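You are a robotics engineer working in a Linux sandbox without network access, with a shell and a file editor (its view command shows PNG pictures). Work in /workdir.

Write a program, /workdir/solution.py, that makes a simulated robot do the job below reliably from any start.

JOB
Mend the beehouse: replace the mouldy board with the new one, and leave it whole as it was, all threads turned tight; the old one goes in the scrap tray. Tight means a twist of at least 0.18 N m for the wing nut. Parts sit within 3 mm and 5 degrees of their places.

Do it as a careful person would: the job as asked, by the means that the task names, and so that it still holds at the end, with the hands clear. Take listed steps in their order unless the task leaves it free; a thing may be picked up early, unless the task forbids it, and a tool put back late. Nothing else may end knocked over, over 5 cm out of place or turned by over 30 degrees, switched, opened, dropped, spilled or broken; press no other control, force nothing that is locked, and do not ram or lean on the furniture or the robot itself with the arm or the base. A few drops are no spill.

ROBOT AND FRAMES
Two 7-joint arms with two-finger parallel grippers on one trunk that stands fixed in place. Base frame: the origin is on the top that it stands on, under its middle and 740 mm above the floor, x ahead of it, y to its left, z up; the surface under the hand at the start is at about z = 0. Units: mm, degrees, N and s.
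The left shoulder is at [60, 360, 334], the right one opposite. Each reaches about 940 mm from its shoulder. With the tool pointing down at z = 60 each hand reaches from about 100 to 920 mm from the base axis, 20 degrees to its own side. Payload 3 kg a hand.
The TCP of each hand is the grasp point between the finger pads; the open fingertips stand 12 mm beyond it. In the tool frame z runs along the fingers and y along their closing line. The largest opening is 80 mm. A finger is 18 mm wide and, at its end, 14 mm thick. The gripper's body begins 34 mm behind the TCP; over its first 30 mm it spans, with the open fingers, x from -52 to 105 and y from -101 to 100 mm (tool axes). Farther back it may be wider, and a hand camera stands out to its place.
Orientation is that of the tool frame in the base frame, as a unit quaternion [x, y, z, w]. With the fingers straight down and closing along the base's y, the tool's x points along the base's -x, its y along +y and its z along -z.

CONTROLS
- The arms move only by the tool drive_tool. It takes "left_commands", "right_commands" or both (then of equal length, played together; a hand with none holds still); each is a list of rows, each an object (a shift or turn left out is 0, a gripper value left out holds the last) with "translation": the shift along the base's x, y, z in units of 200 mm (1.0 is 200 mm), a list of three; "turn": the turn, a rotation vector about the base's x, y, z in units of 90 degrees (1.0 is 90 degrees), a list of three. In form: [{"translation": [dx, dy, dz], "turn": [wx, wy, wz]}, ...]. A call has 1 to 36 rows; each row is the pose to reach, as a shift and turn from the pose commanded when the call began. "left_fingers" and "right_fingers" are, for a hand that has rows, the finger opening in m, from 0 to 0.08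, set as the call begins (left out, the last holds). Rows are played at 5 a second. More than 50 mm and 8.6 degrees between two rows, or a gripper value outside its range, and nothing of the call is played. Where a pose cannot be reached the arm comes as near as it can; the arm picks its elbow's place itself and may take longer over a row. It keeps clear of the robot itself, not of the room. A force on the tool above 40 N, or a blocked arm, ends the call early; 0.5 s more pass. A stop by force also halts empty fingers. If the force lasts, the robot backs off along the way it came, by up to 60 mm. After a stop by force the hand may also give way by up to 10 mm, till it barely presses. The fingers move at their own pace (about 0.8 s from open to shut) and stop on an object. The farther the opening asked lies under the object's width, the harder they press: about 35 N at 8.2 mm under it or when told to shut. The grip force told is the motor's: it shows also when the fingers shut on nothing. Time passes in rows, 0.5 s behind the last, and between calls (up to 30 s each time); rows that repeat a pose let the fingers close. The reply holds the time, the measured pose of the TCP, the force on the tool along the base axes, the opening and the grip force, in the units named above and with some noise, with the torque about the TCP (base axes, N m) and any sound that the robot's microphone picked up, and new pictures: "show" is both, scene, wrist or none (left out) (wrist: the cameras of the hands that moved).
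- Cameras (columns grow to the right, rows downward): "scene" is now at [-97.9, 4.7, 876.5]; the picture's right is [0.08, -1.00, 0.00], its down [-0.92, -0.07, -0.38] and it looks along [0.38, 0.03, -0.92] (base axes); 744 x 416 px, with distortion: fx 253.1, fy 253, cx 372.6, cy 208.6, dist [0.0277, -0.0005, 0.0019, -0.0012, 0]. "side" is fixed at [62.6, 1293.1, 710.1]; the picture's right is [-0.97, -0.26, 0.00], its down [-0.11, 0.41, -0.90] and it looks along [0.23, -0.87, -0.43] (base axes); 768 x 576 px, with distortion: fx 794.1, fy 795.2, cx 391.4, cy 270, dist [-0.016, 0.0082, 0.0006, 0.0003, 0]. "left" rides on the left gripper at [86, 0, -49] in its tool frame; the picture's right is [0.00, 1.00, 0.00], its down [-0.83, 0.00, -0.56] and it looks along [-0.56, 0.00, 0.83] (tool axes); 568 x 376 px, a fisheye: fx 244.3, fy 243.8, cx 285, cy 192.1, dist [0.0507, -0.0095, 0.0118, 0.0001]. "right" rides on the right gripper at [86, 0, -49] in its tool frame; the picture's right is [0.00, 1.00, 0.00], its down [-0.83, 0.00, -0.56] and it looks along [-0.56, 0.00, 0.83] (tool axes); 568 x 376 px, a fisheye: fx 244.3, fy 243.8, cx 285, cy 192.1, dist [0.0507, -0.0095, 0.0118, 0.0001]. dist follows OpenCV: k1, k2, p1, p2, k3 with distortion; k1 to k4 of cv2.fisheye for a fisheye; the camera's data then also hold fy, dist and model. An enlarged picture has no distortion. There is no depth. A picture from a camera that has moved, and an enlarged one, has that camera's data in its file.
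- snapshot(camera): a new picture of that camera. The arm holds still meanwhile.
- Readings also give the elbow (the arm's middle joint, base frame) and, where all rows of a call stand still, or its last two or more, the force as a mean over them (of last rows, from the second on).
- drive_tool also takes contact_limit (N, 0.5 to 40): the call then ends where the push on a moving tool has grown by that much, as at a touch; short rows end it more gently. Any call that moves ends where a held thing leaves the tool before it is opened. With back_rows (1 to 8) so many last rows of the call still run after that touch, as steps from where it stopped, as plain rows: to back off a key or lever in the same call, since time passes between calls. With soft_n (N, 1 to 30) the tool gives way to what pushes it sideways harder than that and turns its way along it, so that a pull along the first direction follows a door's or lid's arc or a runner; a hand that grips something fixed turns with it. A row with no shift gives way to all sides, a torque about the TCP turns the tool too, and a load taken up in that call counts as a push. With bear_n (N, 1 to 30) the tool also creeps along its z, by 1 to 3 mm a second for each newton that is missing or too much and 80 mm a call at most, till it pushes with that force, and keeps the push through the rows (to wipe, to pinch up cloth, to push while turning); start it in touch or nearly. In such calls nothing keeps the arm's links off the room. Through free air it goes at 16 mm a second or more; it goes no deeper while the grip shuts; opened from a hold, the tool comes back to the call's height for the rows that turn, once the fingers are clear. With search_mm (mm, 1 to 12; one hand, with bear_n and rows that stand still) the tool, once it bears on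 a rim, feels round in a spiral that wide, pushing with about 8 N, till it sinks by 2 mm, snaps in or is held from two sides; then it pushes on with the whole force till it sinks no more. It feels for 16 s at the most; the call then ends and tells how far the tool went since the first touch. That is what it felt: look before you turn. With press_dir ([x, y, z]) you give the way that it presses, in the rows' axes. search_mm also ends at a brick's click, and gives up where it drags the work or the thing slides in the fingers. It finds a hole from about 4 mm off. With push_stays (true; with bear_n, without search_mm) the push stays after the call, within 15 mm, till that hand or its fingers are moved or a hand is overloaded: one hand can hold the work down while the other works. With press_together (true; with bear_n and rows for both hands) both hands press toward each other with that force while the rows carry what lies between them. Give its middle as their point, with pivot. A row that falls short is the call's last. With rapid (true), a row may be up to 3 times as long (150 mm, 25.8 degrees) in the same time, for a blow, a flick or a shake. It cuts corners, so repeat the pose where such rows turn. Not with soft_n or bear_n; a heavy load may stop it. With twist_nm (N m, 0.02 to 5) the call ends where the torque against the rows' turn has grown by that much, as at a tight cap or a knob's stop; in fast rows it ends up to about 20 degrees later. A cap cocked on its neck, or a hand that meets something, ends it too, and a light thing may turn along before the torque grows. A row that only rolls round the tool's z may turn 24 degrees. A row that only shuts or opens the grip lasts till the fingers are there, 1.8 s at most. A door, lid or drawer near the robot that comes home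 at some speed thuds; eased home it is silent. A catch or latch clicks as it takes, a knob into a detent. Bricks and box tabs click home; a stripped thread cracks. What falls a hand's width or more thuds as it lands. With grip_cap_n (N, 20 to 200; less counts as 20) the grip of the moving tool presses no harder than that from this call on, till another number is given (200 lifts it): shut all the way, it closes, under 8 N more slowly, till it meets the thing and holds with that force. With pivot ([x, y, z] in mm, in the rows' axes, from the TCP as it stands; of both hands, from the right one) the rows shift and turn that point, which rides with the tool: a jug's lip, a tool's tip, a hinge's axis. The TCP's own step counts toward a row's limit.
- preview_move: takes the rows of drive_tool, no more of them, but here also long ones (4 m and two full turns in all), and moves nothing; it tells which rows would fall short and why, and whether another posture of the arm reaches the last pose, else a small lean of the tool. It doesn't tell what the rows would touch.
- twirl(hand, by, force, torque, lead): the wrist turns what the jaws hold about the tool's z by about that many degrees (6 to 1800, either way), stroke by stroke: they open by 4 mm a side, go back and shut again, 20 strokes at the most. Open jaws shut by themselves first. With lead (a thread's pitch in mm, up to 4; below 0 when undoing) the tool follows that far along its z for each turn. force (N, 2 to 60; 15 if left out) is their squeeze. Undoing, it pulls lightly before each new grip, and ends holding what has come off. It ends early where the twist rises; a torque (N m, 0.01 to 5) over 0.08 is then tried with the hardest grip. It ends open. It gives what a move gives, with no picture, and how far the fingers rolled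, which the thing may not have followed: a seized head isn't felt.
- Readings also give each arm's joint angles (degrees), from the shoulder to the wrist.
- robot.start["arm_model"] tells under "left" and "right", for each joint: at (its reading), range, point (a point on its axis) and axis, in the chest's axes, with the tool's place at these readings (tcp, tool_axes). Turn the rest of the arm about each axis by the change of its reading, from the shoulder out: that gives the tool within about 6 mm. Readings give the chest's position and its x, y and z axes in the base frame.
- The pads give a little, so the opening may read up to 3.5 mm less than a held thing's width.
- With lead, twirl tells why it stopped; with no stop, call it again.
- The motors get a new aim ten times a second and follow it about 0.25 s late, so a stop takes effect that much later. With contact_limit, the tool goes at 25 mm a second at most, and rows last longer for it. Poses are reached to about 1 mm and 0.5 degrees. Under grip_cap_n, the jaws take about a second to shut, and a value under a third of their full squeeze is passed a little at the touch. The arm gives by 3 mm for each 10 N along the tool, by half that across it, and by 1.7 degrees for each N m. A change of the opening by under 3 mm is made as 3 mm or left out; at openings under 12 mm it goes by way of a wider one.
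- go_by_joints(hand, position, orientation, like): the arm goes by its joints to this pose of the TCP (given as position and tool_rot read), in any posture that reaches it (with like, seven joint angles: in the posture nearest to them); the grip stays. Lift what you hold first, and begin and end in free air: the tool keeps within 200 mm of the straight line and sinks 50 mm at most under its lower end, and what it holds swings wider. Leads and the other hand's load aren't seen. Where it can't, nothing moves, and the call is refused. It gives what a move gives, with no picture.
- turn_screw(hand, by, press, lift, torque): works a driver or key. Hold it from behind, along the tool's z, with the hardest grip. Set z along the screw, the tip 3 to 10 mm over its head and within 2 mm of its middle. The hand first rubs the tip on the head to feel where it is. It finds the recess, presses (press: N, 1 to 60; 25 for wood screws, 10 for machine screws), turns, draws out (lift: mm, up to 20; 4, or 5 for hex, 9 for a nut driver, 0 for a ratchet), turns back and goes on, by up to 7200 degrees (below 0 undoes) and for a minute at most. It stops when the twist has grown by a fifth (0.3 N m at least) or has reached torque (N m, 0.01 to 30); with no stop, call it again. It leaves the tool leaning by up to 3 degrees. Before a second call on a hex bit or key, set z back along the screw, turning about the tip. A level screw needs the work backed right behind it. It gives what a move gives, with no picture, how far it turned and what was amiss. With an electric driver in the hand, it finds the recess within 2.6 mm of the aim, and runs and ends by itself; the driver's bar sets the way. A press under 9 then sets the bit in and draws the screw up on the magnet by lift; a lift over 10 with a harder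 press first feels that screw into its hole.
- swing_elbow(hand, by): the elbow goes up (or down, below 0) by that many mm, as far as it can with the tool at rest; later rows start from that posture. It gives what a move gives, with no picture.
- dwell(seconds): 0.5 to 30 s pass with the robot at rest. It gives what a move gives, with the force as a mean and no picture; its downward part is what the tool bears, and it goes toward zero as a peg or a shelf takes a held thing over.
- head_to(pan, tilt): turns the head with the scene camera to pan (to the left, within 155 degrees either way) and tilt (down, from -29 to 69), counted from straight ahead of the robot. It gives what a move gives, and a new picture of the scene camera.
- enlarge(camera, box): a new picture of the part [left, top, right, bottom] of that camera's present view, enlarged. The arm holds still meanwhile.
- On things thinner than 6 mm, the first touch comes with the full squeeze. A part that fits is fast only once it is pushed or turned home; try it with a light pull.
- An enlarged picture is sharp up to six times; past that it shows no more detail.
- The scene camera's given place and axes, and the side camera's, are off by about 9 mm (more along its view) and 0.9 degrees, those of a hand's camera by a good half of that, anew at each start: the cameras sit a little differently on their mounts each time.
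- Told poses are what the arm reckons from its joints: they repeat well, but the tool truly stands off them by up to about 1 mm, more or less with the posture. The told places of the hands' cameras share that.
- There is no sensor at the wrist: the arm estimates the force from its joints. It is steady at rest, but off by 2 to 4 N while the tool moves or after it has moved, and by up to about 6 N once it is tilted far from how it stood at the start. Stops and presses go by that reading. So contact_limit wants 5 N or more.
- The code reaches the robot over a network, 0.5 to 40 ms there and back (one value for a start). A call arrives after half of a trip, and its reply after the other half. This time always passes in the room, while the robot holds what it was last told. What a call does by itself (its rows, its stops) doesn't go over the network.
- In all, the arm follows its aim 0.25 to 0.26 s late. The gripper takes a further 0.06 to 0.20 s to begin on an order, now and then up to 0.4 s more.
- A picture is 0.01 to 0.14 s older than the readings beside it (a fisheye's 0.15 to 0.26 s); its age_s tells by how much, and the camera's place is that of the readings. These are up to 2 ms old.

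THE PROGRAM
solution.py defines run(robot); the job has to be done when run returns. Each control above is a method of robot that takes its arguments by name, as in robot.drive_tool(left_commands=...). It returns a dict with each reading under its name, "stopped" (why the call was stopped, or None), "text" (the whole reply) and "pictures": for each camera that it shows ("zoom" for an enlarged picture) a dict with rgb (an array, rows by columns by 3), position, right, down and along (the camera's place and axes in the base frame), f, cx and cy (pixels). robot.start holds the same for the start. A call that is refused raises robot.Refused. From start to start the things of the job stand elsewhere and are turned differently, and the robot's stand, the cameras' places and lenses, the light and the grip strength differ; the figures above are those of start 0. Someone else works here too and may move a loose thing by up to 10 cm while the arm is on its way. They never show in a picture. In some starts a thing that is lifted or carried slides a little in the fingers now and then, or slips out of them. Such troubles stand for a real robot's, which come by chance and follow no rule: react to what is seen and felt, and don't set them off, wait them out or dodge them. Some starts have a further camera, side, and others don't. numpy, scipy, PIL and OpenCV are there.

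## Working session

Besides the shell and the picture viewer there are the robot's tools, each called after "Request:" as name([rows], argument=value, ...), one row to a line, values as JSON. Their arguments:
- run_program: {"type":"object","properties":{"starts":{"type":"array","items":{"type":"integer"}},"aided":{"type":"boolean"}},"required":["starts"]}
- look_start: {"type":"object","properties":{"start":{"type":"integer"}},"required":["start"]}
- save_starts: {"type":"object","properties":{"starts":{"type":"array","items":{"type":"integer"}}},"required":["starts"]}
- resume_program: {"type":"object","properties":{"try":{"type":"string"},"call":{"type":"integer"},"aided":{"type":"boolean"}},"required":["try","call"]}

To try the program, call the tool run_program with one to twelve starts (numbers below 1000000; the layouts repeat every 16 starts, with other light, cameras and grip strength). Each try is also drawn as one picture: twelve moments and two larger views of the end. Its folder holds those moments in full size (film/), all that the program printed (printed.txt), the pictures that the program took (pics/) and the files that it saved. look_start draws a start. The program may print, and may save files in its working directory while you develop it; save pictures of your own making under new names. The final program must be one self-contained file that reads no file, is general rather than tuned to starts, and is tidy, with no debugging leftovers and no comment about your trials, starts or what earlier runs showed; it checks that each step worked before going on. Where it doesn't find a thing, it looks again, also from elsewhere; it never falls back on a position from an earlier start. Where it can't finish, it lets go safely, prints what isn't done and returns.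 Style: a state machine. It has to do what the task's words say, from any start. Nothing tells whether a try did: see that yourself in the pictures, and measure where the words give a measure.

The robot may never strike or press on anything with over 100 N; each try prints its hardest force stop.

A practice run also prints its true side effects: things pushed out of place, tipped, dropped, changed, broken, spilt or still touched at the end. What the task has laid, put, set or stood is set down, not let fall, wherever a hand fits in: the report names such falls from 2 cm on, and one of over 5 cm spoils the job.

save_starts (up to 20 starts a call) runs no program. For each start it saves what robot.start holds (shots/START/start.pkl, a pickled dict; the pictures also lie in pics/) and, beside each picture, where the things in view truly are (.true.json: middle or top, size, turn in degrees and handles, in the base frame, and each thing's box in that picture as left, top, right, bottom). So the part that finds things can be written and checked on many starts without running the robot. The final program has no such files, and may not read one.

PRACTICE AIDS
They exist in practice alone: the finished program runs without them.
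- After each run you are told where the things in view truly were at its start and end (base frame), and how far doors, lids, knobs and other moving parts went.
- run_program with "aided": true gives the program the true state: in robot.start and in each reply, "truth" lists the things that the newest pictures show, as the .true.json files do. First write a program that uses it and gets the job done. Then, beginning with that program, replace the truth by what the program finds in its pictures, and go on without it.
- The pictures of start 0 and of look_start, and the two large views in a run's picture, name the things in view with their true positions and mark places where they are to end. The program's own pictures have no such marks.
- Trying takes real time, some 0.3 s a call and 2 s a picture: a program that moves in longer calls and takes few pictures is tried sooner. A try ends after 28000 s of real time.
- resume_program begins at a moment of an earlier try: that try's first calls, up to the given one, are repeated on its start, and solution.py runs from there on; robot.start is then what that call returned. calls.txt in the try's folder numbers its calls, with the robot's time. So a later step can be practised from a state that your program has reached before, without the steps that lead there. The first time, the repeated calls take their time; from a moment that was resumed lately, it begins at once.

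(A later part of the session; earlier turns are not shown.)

View /workdir/v/a.png

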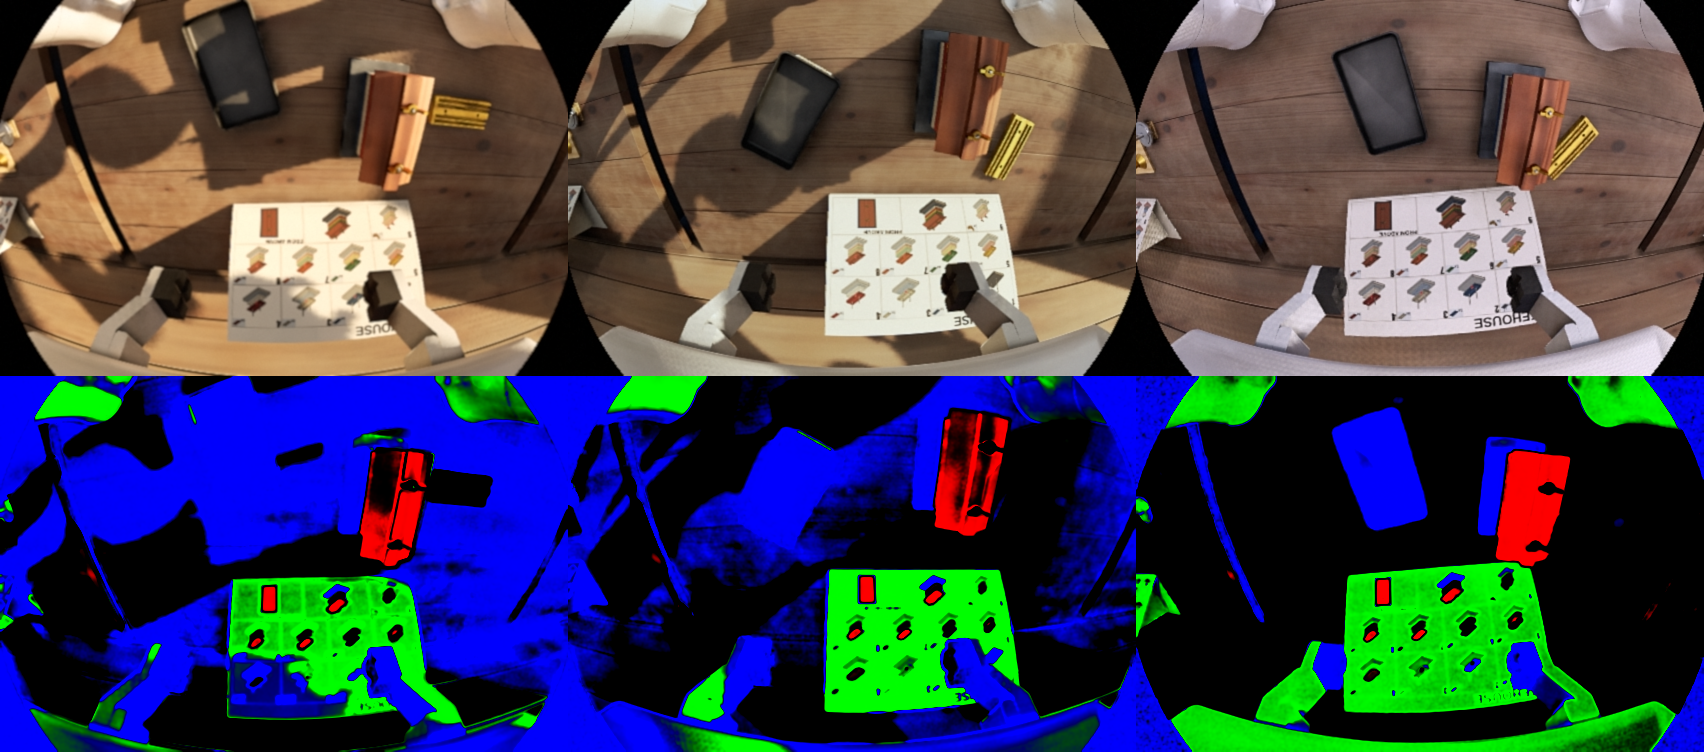

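```bash
cd /workdir; wc -l src/*.py; cat src/a_geometry.py src/b_vision.py
```

```text
  151 src/a_geometry.py
  154 src/b_vision.py
  280 src/c_things.py
  139 src/d_arms.py
  240 src/e_bench.py
  487 src/f_hands.py
   96 src/g_nuts.py
  174 src/h_job.py
 1721 total
from contextlib import suppress
from functools import cache, partial
from itertools import islice

import cv2
import numpy as np
from scipy.optimize import minimize
from scipy.spatial import cKDTree
from scipy.spatial.transform import Rotation

# ---------------------------------------------------------------- geometry
# Poses are 4 x 4 matrices; lengths are in mm and angles in degrees.

inv = np.linalg.inv
norm = np.linalg.norm


def frame(place=(0, 0, 0), turn=(0, 0, 0)):
    pose = np.eye(4)
    pose[:3, :3] = cv2.Rodrigues(np.radians(np.array(turn, float)))[0]
    pose[:3, 3] = place
    return pose


def flat(x=0, y=0, z=0, yaw=0):
    return frame((x, y, z), (0, 0, yaw))


def nudge(v):
    return frame(v[:3], v[3:6])


def raised(pose, by):
    return flat(z=by) @ pose


def at_height(pose, z):
    return raised(pose, z - pose[2, 3])


def carry(pose, points):
    return np.asarray(points, float) @ pose[:3, :3].T + pose[:3, 3]


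def turn_of(pose):
    return Rotation.from_matrix(pose[:3, :3]).as_rotvec(degrees=True)


def heading(pose):
    return np.degrees(np.arctan2(-pose[0, 1], pose[1, 1]))


def tilt(pose):
    return np.degrees(np.arccos(np.clip(pose[2, 2], -1, 1)))


def wrap(angle, period=360):
    return (angle + period / 2) % period - period / 2


def apart(a, b):
    return norm(a[:2, 3] - b[:2, 3])


def differ(a, b):
    """How far two poses differ, in mm and in degrees."""
    return norm(a[:3, 3] - b[:3, 3]), norm(turn_of(inv(a) @ b))


def close(a, b, mm, degrees):
    shift, turn = differ(a, b)
    return shift <= mm and turn <= degrees


def grip(x=0, y=0, z=0, yaw=0, lean=0):
    """Tool pointing down. At yaw 0 its camera is on the -x side; a positive lean lifts the camera's side."""
    return flat(x, y, z, yaw) @ frame(turn=(0, 180 + lean, 0))


def steps(limit, step):
    return np.arange(-limit, limit + 1e-6, step)


def grid(*axes):
    return np.stack(np.meshgrid(*axes, indexing='ij'), -1).reshape(-1, len(axes)).astype(float)


def block(x, y, z, pose=np.eye(4)):
    """A box as (pose of its middle, half sizes), from its ranges along the axes of `pose`."""
    ranges = np.array([r if np.ndim(r) else (-r, r) for r in (x, y, z)], float)
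    return pose @ frame(ranges.mean(1)), np.ptp(ranges, axis=1) / 2


def moved(pose, blocks):
    return [(pose @ middle, half) for middle, half in blocks]


def distance(blocks, points):
    """Distance of each point from the nearest of the boxes."""
    gaps = [norm(np.maximum(np.abs((points - m[:3, 3]) @ m[:3, :3]) - half, 0), axis=1) for m, half in blocks]
    return np.min(gaps, axis=0)


def hidden(blocks, eye, points):
    """Which points lie behind one of the boxes, seen from `eye`."""
    behind, rays = np.zeros(len(points), bool), (points - eye).T
    for middle, half in blocks:
        start = ((eye - middle[:3, 3]) @ middle[:3, :3])[:, None]
        pace = 1 / (middle[:3, :3].T @ rays + 1e-9)
        reach = (half - .3)[:, None] * np.abs(pace)
        enter, leave = (-start * pace - reach).max(0), (-start * pace + reach).min(0)
        behind |= (enter < leave) & (enter < 1) & (enter > 0)
    return behind


def lines(ends, step=4.0):
    """Points along straight edges, as rows of place and direction."""
    rows = []
    for a, b in np.array(ends, float):
        count = max(2, round(norm(b - a) / step))
        share = (np.arange(count)[:, None] + .5) / count
        rows.append(np.hstack([a + share * (b - a), np.tile((b - a) / norm(b - a), (count, 1))]))
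    return np.vstack(rows)


def circle(x, y, z, radius, count=12):
    angle = np.arange(count) * 2 * np.pi / count
    c, s, zero = np.cos(angle), np.sin(angle), np.zeros(count)
    return np.stack([x + radius * c, y + radius * s, z + zero, -s, c, zero], 1)


def outline(x, y, z, step=4.0, corner=0):
    ends = [((s * x, corner - y, z), (s * x, y - corner, z)) for s in (1, -1)]
    return lines(ends + [((corner - x, s * y, z), (x - corner, s * y, z)) for s in (1, -1)], step)


def mirrored(edges, axis):
    flip = np.ones(6)
    flip[[axis, axis + 3]] = -1
    return np.vstack([edges, edges * flip])


def carried(pose, edges):
    return np.hstack([carry(pose, edges[:, :3]), edges[:, 3:] @ pose[:3, :3].T])


def flanks(x, radius, low, high, eye, step=2.0):
    """The two contour lines of an upright cylinder, seen from `eye`."""
    towards = np.array([eye[0] - x, eye[1]])
    side = radius * np.array([-towards[1], towards[0]]) / (norm(towards) + 1e-9)
    return lines([((x + u, v, low), (x + u, v, high)) for u, v in (side, -side)], step)
# ---------------------------------------------------------------- pictures

CAMERA = frame((86, 0, -49), (0, -34.2, 0)) @ flat(yaw=90)
DIRECTIONS = 12


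class View:
    """One picture of a hand camera, with the pose of the tool and of the camera.

    Its tints are log red/green, log blue/green and log brightness, counted from `tone`, the bench top's.
    """

    def __init__(self, picture, place, gap, mount, tone=0):
        self.picture, self.gap = picture, gap
        axes = np.stack([picture['right'], picture['down'], picture['along']], 1)
        self.tool = frame(place)
        self.tool[:3, :3] = Rotation.from_matrix(axes @ CAMERA[:3, :3].T).as_matrix()
        self.camera = self.tool @ mount
        self.eye = self.camera[:3, 3]
        rgb = picture['rgb'].astype(np.float32) / 255
        self.image = cv2.GaussianBlur(np.sqrt(rgb + .02), (0, 0), .7)
        soft = cv2.GaussianBlur(rgb, (0, 0), 1.0)
        self.logs = np.log(soft + .05) - .8 * np.log(1 - .6 * soft ** 3)  # undoes the camera's tone curve
        red, green, blue = np.moveaxis(self.logs, -1, 0)
        self.tints = np.stack([red - green, blue - green, self.logs.max(-1)], -1) - np.float32(tone)
        self.ridges = {}

    def pixels(self, points, camera=None):
        camera = self.camera if camera is None else camera
        p = self.picture
        x, y, z = np.moveaxis((points - camera[:3, 3]) @ camera[:3, :3], -1, 0)
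        if p.get('model') == 'fisheye':
            radius = np.hypot(x, y) + 1e-9
            angle = np.minimum(np.arctan2(radius, z), 1.6)
            scale = angle * np.polyval([*p['dist'][3::-1], 1], angle * angle) / radius
        else:
            scale = 1 / np.maximum(z, 1e-3)
        return np.stack([p['cx'] + p['f'] * scale * x, p['cy'] + p.get('fy', p['f']) * scale * y], -1)

    def frames(self, uv):
        """Which pixels lie inside the picture and its lens circle."""
        height, width = self.image.shape[:2]
        inside = (uv > 3).all(-1) & (uv < (width - 4, height - 4)).all(-1)
        if self.picture.get('model') == 'fisheye':
            inside &= norm(uv - (self.picture['cx'], self.picture['cy']), axis=-1) < 272
        return inside

    def sees(self, points, blocks):
        return self.frames(self.pixels(points)) & ~hidden(blocks, self.eye, points)

    def covered(self, blocks):
        """Which pixels the boxes take up."""
        mask = np.zeros(self.image.shape[:2], np.uint8)
        for middle, half in blocks:
            uv = self.pixels(carry(middle, grid(*[steps(1, .5)] * 3) * (half + 3)))
            if self.frames(uv).any():
                cv2.fillConvexPoly(mask, cv2.convexHull(uv.round().astype(np.int32)), 1)
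        return mask > 0

    def sample(self, image, uv):
        """Values of `image` (rows, columns, ...) at the nearest pixels."""
        height, width = image.shape[:2]
        return image[np.clip(uv[..., 1] + .5, 0, height - 1).astype(int), np.clip(uv[..., 0] + .5, 0, width - 1).astype(int)]

    def normals(self, edges, camera=None):
        uv = self.pixels(edges[:, :3], camera)
        along = self.pixels(edges[:, :3] + .1 * edges[:, 3:], camera) - uv
        return uv, along[:, ::-1] * (1, -1) / (norm(along, axis=1)[:, None] + 1e-9)

    def edge_map(self, blur):
        """How clearly there is an edge across each of a few directions, 0 to 1, per pixel."""
        if blur not in self.ridges:
            dx, dy = (cv2.Scharr(self.image, -1, *order, scale=1 / 16) for order in ((1, 0), (0, 1)))
            angles = np.arange(DIRECTIONS) * np.pi / DIRECTIONS
            slope = np.stack([norm(dx * np.float32(np.cos(a)) + dy * np.float32(np.sin(a)), axis=2) for a in angles], -1)
            slope = np.maximum(slope - np.roll(slope, DIRECTIONS // 2, -1) - .006, 0)
            self.ridges[blur] = cv2.GaussianBlur(slope / (slope + .05), (0, 0), blur)
        return self.ridges[blur]

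    def support(self, edges, shifts, blur, camera=None):
        """Mean edge strength under the model, for each shift of it."""
        normal = self.normals(edges, camera)[1]
        way = np.round(np.arctan2(normal[:, 1], normal[:, 0]) * DIRECTIONS / np.pi).astype(int) % DIRECTIONS
        strength = self.edge_map(blur)
        uv = self.pixels(edges[:, :3] + shifts[:, None], camera)
        uv = np.clip(uv + .5, 0, (strength.shape[1] - 1, strength.shape[0] - 1)).astype(int)
        return strength[uv[..., 1], uv[..., 0], way].mean(1)

    def nearest_edges(self, edges, reach, camera=None):
        """For each model point the best picture edge within `reach` pixels: place, normal and weight."""
        uv, normal = self.normals(edges, camera)
        offsets = steps(reach + 1, .5)
        spots = (uv[:, None, None] + offsets[:, None, None] * normal[:, None, None]
                 + steps(1.5, 1.5)[:, None] * (normal[:, ::-1] * (-1, 1))[:, None, None])
        spots = spots.astype(np.float32).reshape(len(uv), -1, 2)
        profile = cv2.remap(self.image, spots, None, cv2.INTER_CUBIC, borderMode=cv2.BORDER_REPLICATE)
        profile = profile.reshape(len(uv), -1, 3, 3).mean(2)
        slope = norm(profile[:, 2:] - profile[:, :-2], axis=2)
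        before, here, after, offsets = slope[:, :-2], slope[:, 1:-1], slope[:, 2:], offsets[2:-2]
        merit = np.sqrt(here) * ((here >= before) & (here > after)) * np.exp(-.7 * (offsets / reach) ** 2)
        best = np.arange(len(uv)), merit.argmax(1)
        bend = np.minimum(before[best] - 2 * here[best] + after[best], -1e-9)
        offset = offsets[best[1]] + np.clip(.25 * (before[best] - after[best]) / bend, -.5, .5)
        weight = (merit[best] > 0) * self.frames(uv) * np.clip((here[best] - .008) / .03, 0, 1)
        return uv + offset[:, None] * normal, normal, weight


def fit_edges(model, spread, reaches):
    """Fits parameters, each with a prior `spread` about zero, to the picture edges.

    model(x) lists (view, camera pose, edges). Returns x and the share of edge points that were met.
    """
    x = np.zeros(len(spread))
    prior = np.diag(1 / np.square(spread, dtype=float))
    for reach in reaches:
        found = [view.nearest_edges(edges, reach, camera) for view, camera, edges in model(x)]
        weight = np.concatenate([f[2] for f in found])

        def misses(y):
            return np.concatenate([((view.pixels(edges[:, :3], camera) - uv) * normal).sum(1)
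                                   for (view, camera, edges), (uv, normal, _) in zip(model(y), found)])

        miss = misses(x)
        slopes = np.stack([(misses(x + .01 * e) - miss) / .01 for e in np.eye(len(x))], 1)
        for tolerance in (reach / 2, reach / 3, reach / 4):
            trust = weight / (1 + (miss / tolerance) ** 2)
            step = -np.linalg.solve(slopes.T * trust @ slopes + prior, slopes.T @ (trust * miss) + prior @ x)
            x, miss = x + step, miss + slopes @ step
    return x, np.mean((np.abs(miss) < .8) & (weight > .25))


# Edges of one finger (tool axes, y from the pad's face) and of the hand's body, as the hand camera sees them.
FINGER_EDGES = lines([((10.8, 8.1, 6.1), (10.8, 8.1, -6.2)), ((10.6, 13, 6), (10.6, 13.1, -6.3)),
                      ((10.7, 14.5, -7.4), (12.1, 23.1, -22.3)), ((10.9, 24.9, -24.4), (10.8, 24.9, -31)),
                      ((10, 6.8, -7.3), (-4.5, 6.8, -7.4)), ((-7.3, 7.7, -8.2), (-8.2, 13.1, -17.3)),
                      ((-7.3, 1.4, -6.5), (-7.4, 5.9, -6.5)), ((8, 2.1, 9.8), (8.9, 11, 9.4))], 1.2)
BODY_EDGE = lines([((15.1, -60, -34.9), (15.1, 60, -34.9))], 8)
MOUNT_SPREAD = [6, 6, 6, .4, .4, .4]


def finger_edges(view):
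    fingers = mirrored(carried(flat(y=view.gap / 2), FINGER_EDGES), 1)
    return carried(view.tool, np.vstack([fingers, BODY_EDGE]))


def mount_from_fingers(view):
    """Where the camera truly sits on the hand, and the share of finger edges that agree with it."""
    edges, shift = finger_edges(view), np.zeros(3)
    for limit, step, blur in ((15, 1.5, 4), (2, .5, 1.5)):
        shifts = shift + grid(*[steps(limit, step)] * 3)
        shift = shifts[view.support(edges, -shifts @ view.tool[:3, :3].T, blur, view.tool @ CAMERA).argmax()]
    rough = frame(shift) @ CAMERA
    x, share = fit_edges(lambda x: [(view, view.tool @ rough @ nudge(x), edges)], MOUNT_SPREAD, (5, 3, 2, 2))
    return rough @ nudge(x), share
```

```bash
cd /workdir; cat src/c_things.py
```

```text
# ---------------------------------------------------------------- things
# A part's frame lies in the middle of its underside, with x along its length.

ROD_X, ROD_TOP, FOOT_TOP, TRAY_FLOOR = 45, 161, 22, 4


class Shape:
    """Visible edges, solid boxes, and the top face by whose colour the shape is sought."""

    def __init__(self, half, height, edges, blocks, face=None, border=8, upright=(), fingers=0):
        self.half, self.height, self.blocks, self.upright = half, height, blocks, upright
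        self.fixed_edges, self.middle, self.radius = edges, np.array([0, 0, height / 2]), norm([*half, height / 2])
        self.face, x, y = face or (flat(z=height), *half)
        self.inside = carry(self.face, grid(np.linspace(-.92, .92, 9) * x, np.linspace(-.88, .88, 5) * y, [0]))
        self.outside = carry(self.face, outline(x + border, y + border, 0, (x + y + 2 * border) / 10)[:, :3])
        self.claim = np.vstack([outline(*half, 0, 12)[:, :3], self.inside[::2] * (1, 1, 0),
                                grid(steps(20, 10), (-fingers, fingers), [0])])
        self.skin = np.vstack([carry(m, grid(*[np.linspace(-h, h, int(h / (5 + min(max(half), 200) / 25)) + 2) for h in size]))
                               for m, size in blocks])

    def edges(self, eye):
        return np.vstack([self.fixed_edges] + [flanks(*cylinder, eye) for cylinder in self.upright])


def board_shape():
    """Four grooves run from the open end at -x to an end wall at +x."""
    sides = [((-75, y, 16), (67.5, y, 16)) for y in (7.3, 14.8, 18.2, 25.7)]
    ends = [((-75, a, 16), (-75, b, 16)) for a, b in ((0, 7.3), (14.8, 18.2), (25.7, 29))]
    ends += [((67.5, a, 16), (67.5, b, 16)) for a, b in ((7.3, 14.8), (18.2, 25.7))] + [((75, 0, 16), (75, 29, 16))]
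    half = np.vstack([lines(sides, 12), lines([((-75, 29, 16), (75, 29, 16))], 6), lines(ends, 2)])
    edges = [mirrored(half, 1), mirrored(circle(ROD_X, 0, 16, 3.6, 16), 0), outline(75, 29, 0, 10)]
    return Shape((75, 29), 16, np.vstack(edges), [block(75, 29, (0, 16))], fingers=48)


def roof_shape():
    quarter = np.vstack([lines([((0, 12, 30), (88, 12, 30)), ((0, 46, 4), (88, 46, 4))], 6),
                         lines([((88, 0, 30), (88, 12, 30)), ((88, 16, 16.7), (88, 46, 4))], 3)])
    edges = [mirrored(mirrored(quarter, 0), 1), mirrored(circle(ROD_X, 0, 30, 3.6, 16), 0)]
    blocks = [block(88, 46, (0, 4)), block(88, 28, (0, 11)), block(88, 12, (0, 30))]
    return Shape((88, 46), 30, np.vstack(edges), blocks, (flat(z=8), 88, 46), 10)


def nut_shape():
    profile = [(4.7, 10.4), (12, 20), (18, 20), (18, 10.5)]
    wing = [((a, 2, b), (c, 2, d)) for (a, b), (c, d) in zip(profile, profile[1:])]
    wing = np.vstack([mirrored(lines(wing, 2), 1), lines([((x, -2, 20), (x, 2, 20)) for x in (12, 18)], 1.3)])
    rim = circle(0, 0, 10.4, 7.4, 28)
    edges = [mirrored(wing, 0), rim[np.abs(rim[:, 1]) > 2.5], circle(0, 0, 10.4, 2.75, 16)]
    blocks = [block(6.6, 3.7, (0, 10), flat(yaw=yaw)) for yaw in (0, 60, 120)]
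    for side in (flat(), flat(yaw=180)):
        blocks += [block((12, 18), 2, (10.5, 20), side), block((-2.6, 7.6), 2, (8, 20), side @ frame(turn=(0, 37.7, 0)))]
    return Shape((18, 7.5), 20, np.vstack(edges), blocks, (flat(z=11), 12, 4), 16, [(0, 7.4, 2, 9)], 36)


def foot_shape():
    rods = (-ROD_X, ROD_X)
    edges = [outline(95, 54.7, FOOT_TOP, 5, 3)] + [circle(x, 0, ROD_TOP, 1.5, 8) for x in rods]
    blocks = [block(95, 55, (0, FOOT_TOP))] + [block((x - 2, x + 2), 2, (FOOT_TOP, ROD_TOP)) for x in rods]
    return Shape((95, 55), FOOT_TOP, np.vstack(edges), blocks, upright=[(x, 3, 127, 157) for x in rods])


def tray_shape():
    walls = [block((s * 100, s * 104), 59, (0, 28)) for s in (1, -1)] + [block(104, (s * 55, s * 59), (0, 28)) for s in (1, -1)]
    return Shape((104, 59), 28, outline(104, 59, 28, 5, 14), walls + [block(100, 55, (0, TRAY_FLOOR))],
                 (flat(z=24), 104, 59), 10)


def leaflet_shape():
    """A sheet that leans back towards +x, on its stand."""
    sheet = frame((-29, 0, 132.5), (0, -63, 0))
    blocks = [block(149, 210, (-4, 0), sheet), block((30, 97), 210, (0, 60)), block((30, 60), 210, (0, 200))]
    return Shape((97, 210), 265, carried(sheet, outline(148.5, 210, 0, 10)), blocks, (sheet, 148.5, 210), 14)


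def trunk_shape():
    """The foot of the robot's pole and the bases of its arms."""
    bases = [block(x, y, (0, z), flat(y=side)) for side in (360, -360)
             for x, y, z in (((0, 132), 45, 140), ((-90, 116), 86, 140), ((-90, 80), 95, 20))]
    return Shape((200, 455), 140, None, bases + [block(45, 45, (0, 300))])


BOARD, ROOF, NUT, FOOT = board_shape(), roof_shape(), nut_shape(), foot_shape()
TRAY, LEAFLET, TRUNK = tray_shape(), leaflet_shape(), trunk_shape()

# Tints; the brightness is given only where it tells.
YELLOW, BRASS, TERRACOTTA = (.05, -.72, 0), (.12, -.62, 0), (.3, -.11, 0)
BLACK, WHITE = (-.21, .18, -.8), (-.22, .13, .8)


class Thing:
    """A thing and what carries it: the bench (None), another thing or an arm."""

    def __init__(self, name, shape, *colours, home=None):
        self.name, self.shape, self.colours, self.home = name, shape, list(colours), home
        self.carrier = self.offset = None

    @property
    def pose(self):
        return self.offset if self.carrier is None else self.carrier.pose @ self.offset

    def set(self, pose, carrier=None):
        self.carrier, self.offset = carrier, pose if carrier is None else inv(carrier.pose) @ pose

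    def blocks(self):
        return moved(self.pose, self.shape.blocks)

    def skin(self):
        return carry(self.pose, self.shape.skin)

    def bottom(self):
        return self.skin()[:, 2].min()

    def edges(self, eye):
        return carried(self.pose, self.shape.edges(carry(inv(self.pose), eye)))


def bench_tone(view):
    """The tint that most of the bench top in this view has."""
    uv = view.pixels(grid(steps(240, 15) + 380, steps(450, 15), [0]))
    tints = view.sample(view.tints, uv[view.frames(uv)])
    return np.median(tints[tints[:, 0] > np.median(tints[:, 0])], 0)


def likeness(tints, colours):
    """0 to 1 for each tint: how well it matches one of the colours."""
    best = np.zeros(tints.shape[:-1], np.float32)
    for *hue, light in colours:
        size = norm(hue)
        along, across = (tints[..., :2] @ np.float32(axis / size) for axis in (np.array(hue), np.array([-hue[1], hue[0]])))
        match = np.clip((along / size - .35) / .3, 0, 1) * np.exp(-(across / (.08 + .27 * np.abs(along))) ** 4)
        if light:
            match *= np.clip(tints[..., 2] / light * 3 + .2, 0, 1)
        best = np.maximum(best, match)
    return best


def seek(view, match, shape, places, blocks, yaws=None):
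    """The pose, at one of the places, where the shape's top face best covers the matching pixels; and its score."""
    middles = places + (0, 0, shape.face[2, 3])
    places = places[view.sample(cv2.blur(match, (5, 5)), view.pixels(middles)) > .3]
    places = places[view.sees(places + (0, 0, shape.face[2, 3]), blocks)]
    best = None, 0
    for yaw in np.arange(-90, 90, 5) if yaws is None else yaws:
        if len(places):
            uv = [view.pixels(carry(flat(yaw=yaw), points) + places[:, None]) for points in (shape.inside, shape.outside)]
            inside, outside = ((view.sample(match, u) * view.frames(u)).mean(1) for u in uv)
            score = inside - outside
            if score.max() > best[1]:
                best = flat(*places[score.argmax()], yaw), score.max()
    return best


def align(view, edges, pose, reach, swing, blocks):
    """The slide and turn on the level, about `pose`, that lays the edges on the picture's; and the share met."""
    edges = edges[view.sees(edges[:, :3], blocks)]
    if len(edges) < 25:
        return np.eye(4), 0
    centre = frame(pose[:3, 3])
    local = carried(inv(centre), edges)
    pitch = norm(edges[:, :3] - view.eye, axis=1).min() / view.picture['f']
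    step = max(1.6 * pitch, reach / 9)
    shifts = grid(steps(step * np.ceil(reach / step), step), steps(step * np.ceil(reach / step), step), [0])
    turn = np.degrees(1.5 * step / norm(local[:, :2], axis=1).max())
    yaws = steps(turn * np.ceil(swing / turn), turn)
    scores = np.array([view.support(carried(centre @ flat(yaw=yaw), local), shifts, 1.0) for yaw in yaws])
    row, column = np.unravel_index(scores.argmax(), scores.shape)
    start = centre @ flat(*shifts[column], yaws[row])
    x, share = fit_edges(lambda x: [(view, view.camera, carried(start @ flat(*x), local))], (3, 3, .7, 5), (3, 2, 2))
    return start @ flat(x[0], x[1], 0, x[3]) @ inv(centre), share


def lengthwise(view, edges, pose, blocks):
    """The slide along the pose's x at which the edges find most support in the picture."""
    edges, slides = edges[view.sees(edges[:, :3], blocks)], steps(105, 1)
    return slides[view.support(edges, np.outer(slides, pose[:3, 0]), 1.0).argmax()] if len(edges) else 0


@cache
def hand_blocks(gap):
    """The gripper, its camera and its flange, in tool axes."""
    fingers = [block(10, np.sort(s * (gap / 2 + np.array(y))), z)
               for s in (1, -1) for y, z in (((0, 14), (-8, 12)), ((6, 21), (-18, -8)), ((4, 25), (-34, -18)))]
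    return fingers + [block(18, 101, (-50, -34)), block(26, 103, (-100, -50)), block((-52, -26), 17, (-84, -44)),
                      block((66, 106), 24, (-70, -34)), block((55, 90), 14, (-95, -66)), block((26, 60), 14, (-110, -82)),
                      block(46, 46, (-170, -100))]


def own_blocks(view):
    """What of the hand stands in its camera's way."""
    return moved(view.tool, hand_blocks(view.gap)[:8])


def fit_in_hand(view, shape, pose, reach):
    """The pose of a held part that may have slid or tipped between the pads; and the share of edges met."""
    def edges_at(placed):
        edges = carried(placed, shape.edges(carry(inv(placed), view.eye)))
        return edges[view.sees(edges[:, :3], own_blocks(view) + moved(placed, shape.blocks))]

    best = pose, -1
    shifts = grid(steps(reach, .75), [0], steps(reach, .75)) @ view.tool[:3, :3].T
    for tip in steps(reach, 1):
        tipped = view.tool @ frame(turn=(0, tip, 0)) @ inv(view.tool) @ pose
        edges = edges_at(tipped)
        if len(edges) >= 20:
            scores = view.support(edges, shifts, 1.5)
            if scores.max() > best[1]:
                best = frame(shifts[scores.argmax()]) @ tipped, scores.max()
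    if best[1] < 0:
        return pose, 0
    local = carried(inv(view.tool), edges_at(best[0]))
    x, share = fit_edges(lambda x: [(view, view.camera, carried(view.tool @ nudge(x), local))],
                         (2, .5, 2, .2, 2, .2), (4, 3, 2))
    return view.tool @ nudge(x) @ inv(view.tool) @ best[0], share


class Silhouette:
    """What a view shows round a place: rays from the eye, and for each how well it has the colour sought."""

    def __init__(self, view, match, known, centre, radius, blocks):
        plane = steps(radius, radius / 20)
        facing = Rotation.align_vectors([centre - view.eye], [(0, 0, 1)])[0].as_rotvec(degrees=True)
        rays = carry(frame(centre - view.eye, facing), grid(plane, plane, [0]))
        uv = view.pixels(view.eye + rays)
        shown = view.sample(match, uv)
        tells = view.frames(uv) & ~view.sample(known, uv) & ((shown > .5) | view.sees(view.eye + .9 * rays, blocks))
        self.eye, self.points, self.shown = view.eye, view.eye + 2 * rays[tells], shown[tells]

    def overlap(self, blocks):
        """The intersection and the union of the boxes' outline with the colour."""
        covered = hidden(blocks, self.eye, self.points)
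        return self.shown[covered].sum(), np.maximum(self.shown, covered).sum()


def fit_outline(silhouettes, shape, starts, freedom):
    """From the best few starting poses, the pose in which the shape best fills the silhouettes; and the share it does."""
    def placed(x, start):
        centre = carry(start, shape.middle)
        return frame(centre) @ nudge(x) @ frame(-centre) @ start

    def misfit(x, start):
        blocks = moved(placed(x, start), shape.blocks)
        common, either = np.sum([silhouette.overlap(blocks) for silhouette in silhouettes], 0)
        return 1 - common / (either + 1e-9)

    fits = [(misfit(np.zeros(6), start), start) for start in starts]
    for count, size in ((8, 1), (3, .6), (1, .3)):
        simplex = size * np.vstack([np.zeros(6), np.diag(freedom)])
        refine = partial(minimize, misfit, simplex[0], method='Nelder-Mead', options={'initial_simplex': simplex, 'maxfev': 130})
        found = [(refine(args=(start,)), start) for _, start in sorted(fits, key=lambda fit: fit[0])[:count]]
        fits = [(result.fun, placed(result.x, start)) for result, start in found]
    return fits[0][1], 1 - fits[0][0]


def closed_end(view, pose, blocks):
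    """Above 0 where the board's end wall lies at its +x end: only at the open end do grooves break the top face."""
    contrast = []
    for end in (-1, 1):
        along = end * np.array([69.5, 71, 72.5])
        groove, rib = (carry(pose, grid(along, across, [16])) for across in ((-22, -11, 11, 22), (-3, -1, 1, 3)))
        seen = view.sees(groove, blocks) & view.sees(rib, blocks)
        if seen.sum() < 5:
            return 0
        groove, rib = (view.sample(view.logs, view.pixels(points[seen])) for points in (groove, rib))
        contrast.append(np.median(norm(groove - rib, axis=1)))
    return contrast[0] - contrast[1]


def grooves_shown(views, pose):
    """How clearly, 0 to 1, the views show a board's grooves where this pose has them."""
    grooves = carried(pose, BOARD.fixed_edges[np.abs(BOARD.fixed_edges[:, 1]) < 27])
    facing = [view for view in views if carry(inv(pose), view.eye)[2] > 40]
    return max((view.support(grooves, np.zeros((1, 3)), 1.5)[0] for view in facing), default=.3)


def rib_tints(view, pose, blocks, shift=0):
    """The tints along a board's middle rib; with `shift`, at points that much further along."""
    points = grid(steps(66, 2), steps(5, 2.5), [16])
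    points = points[np.abs(np.abs(points[:, 0]) - ROD_X) > 10]
    points = points[view.sees(carry(pose, points), blocks)]
    return view.sample(view.tints, view.pixels(carry(pose @ flat(shift), points)))
```

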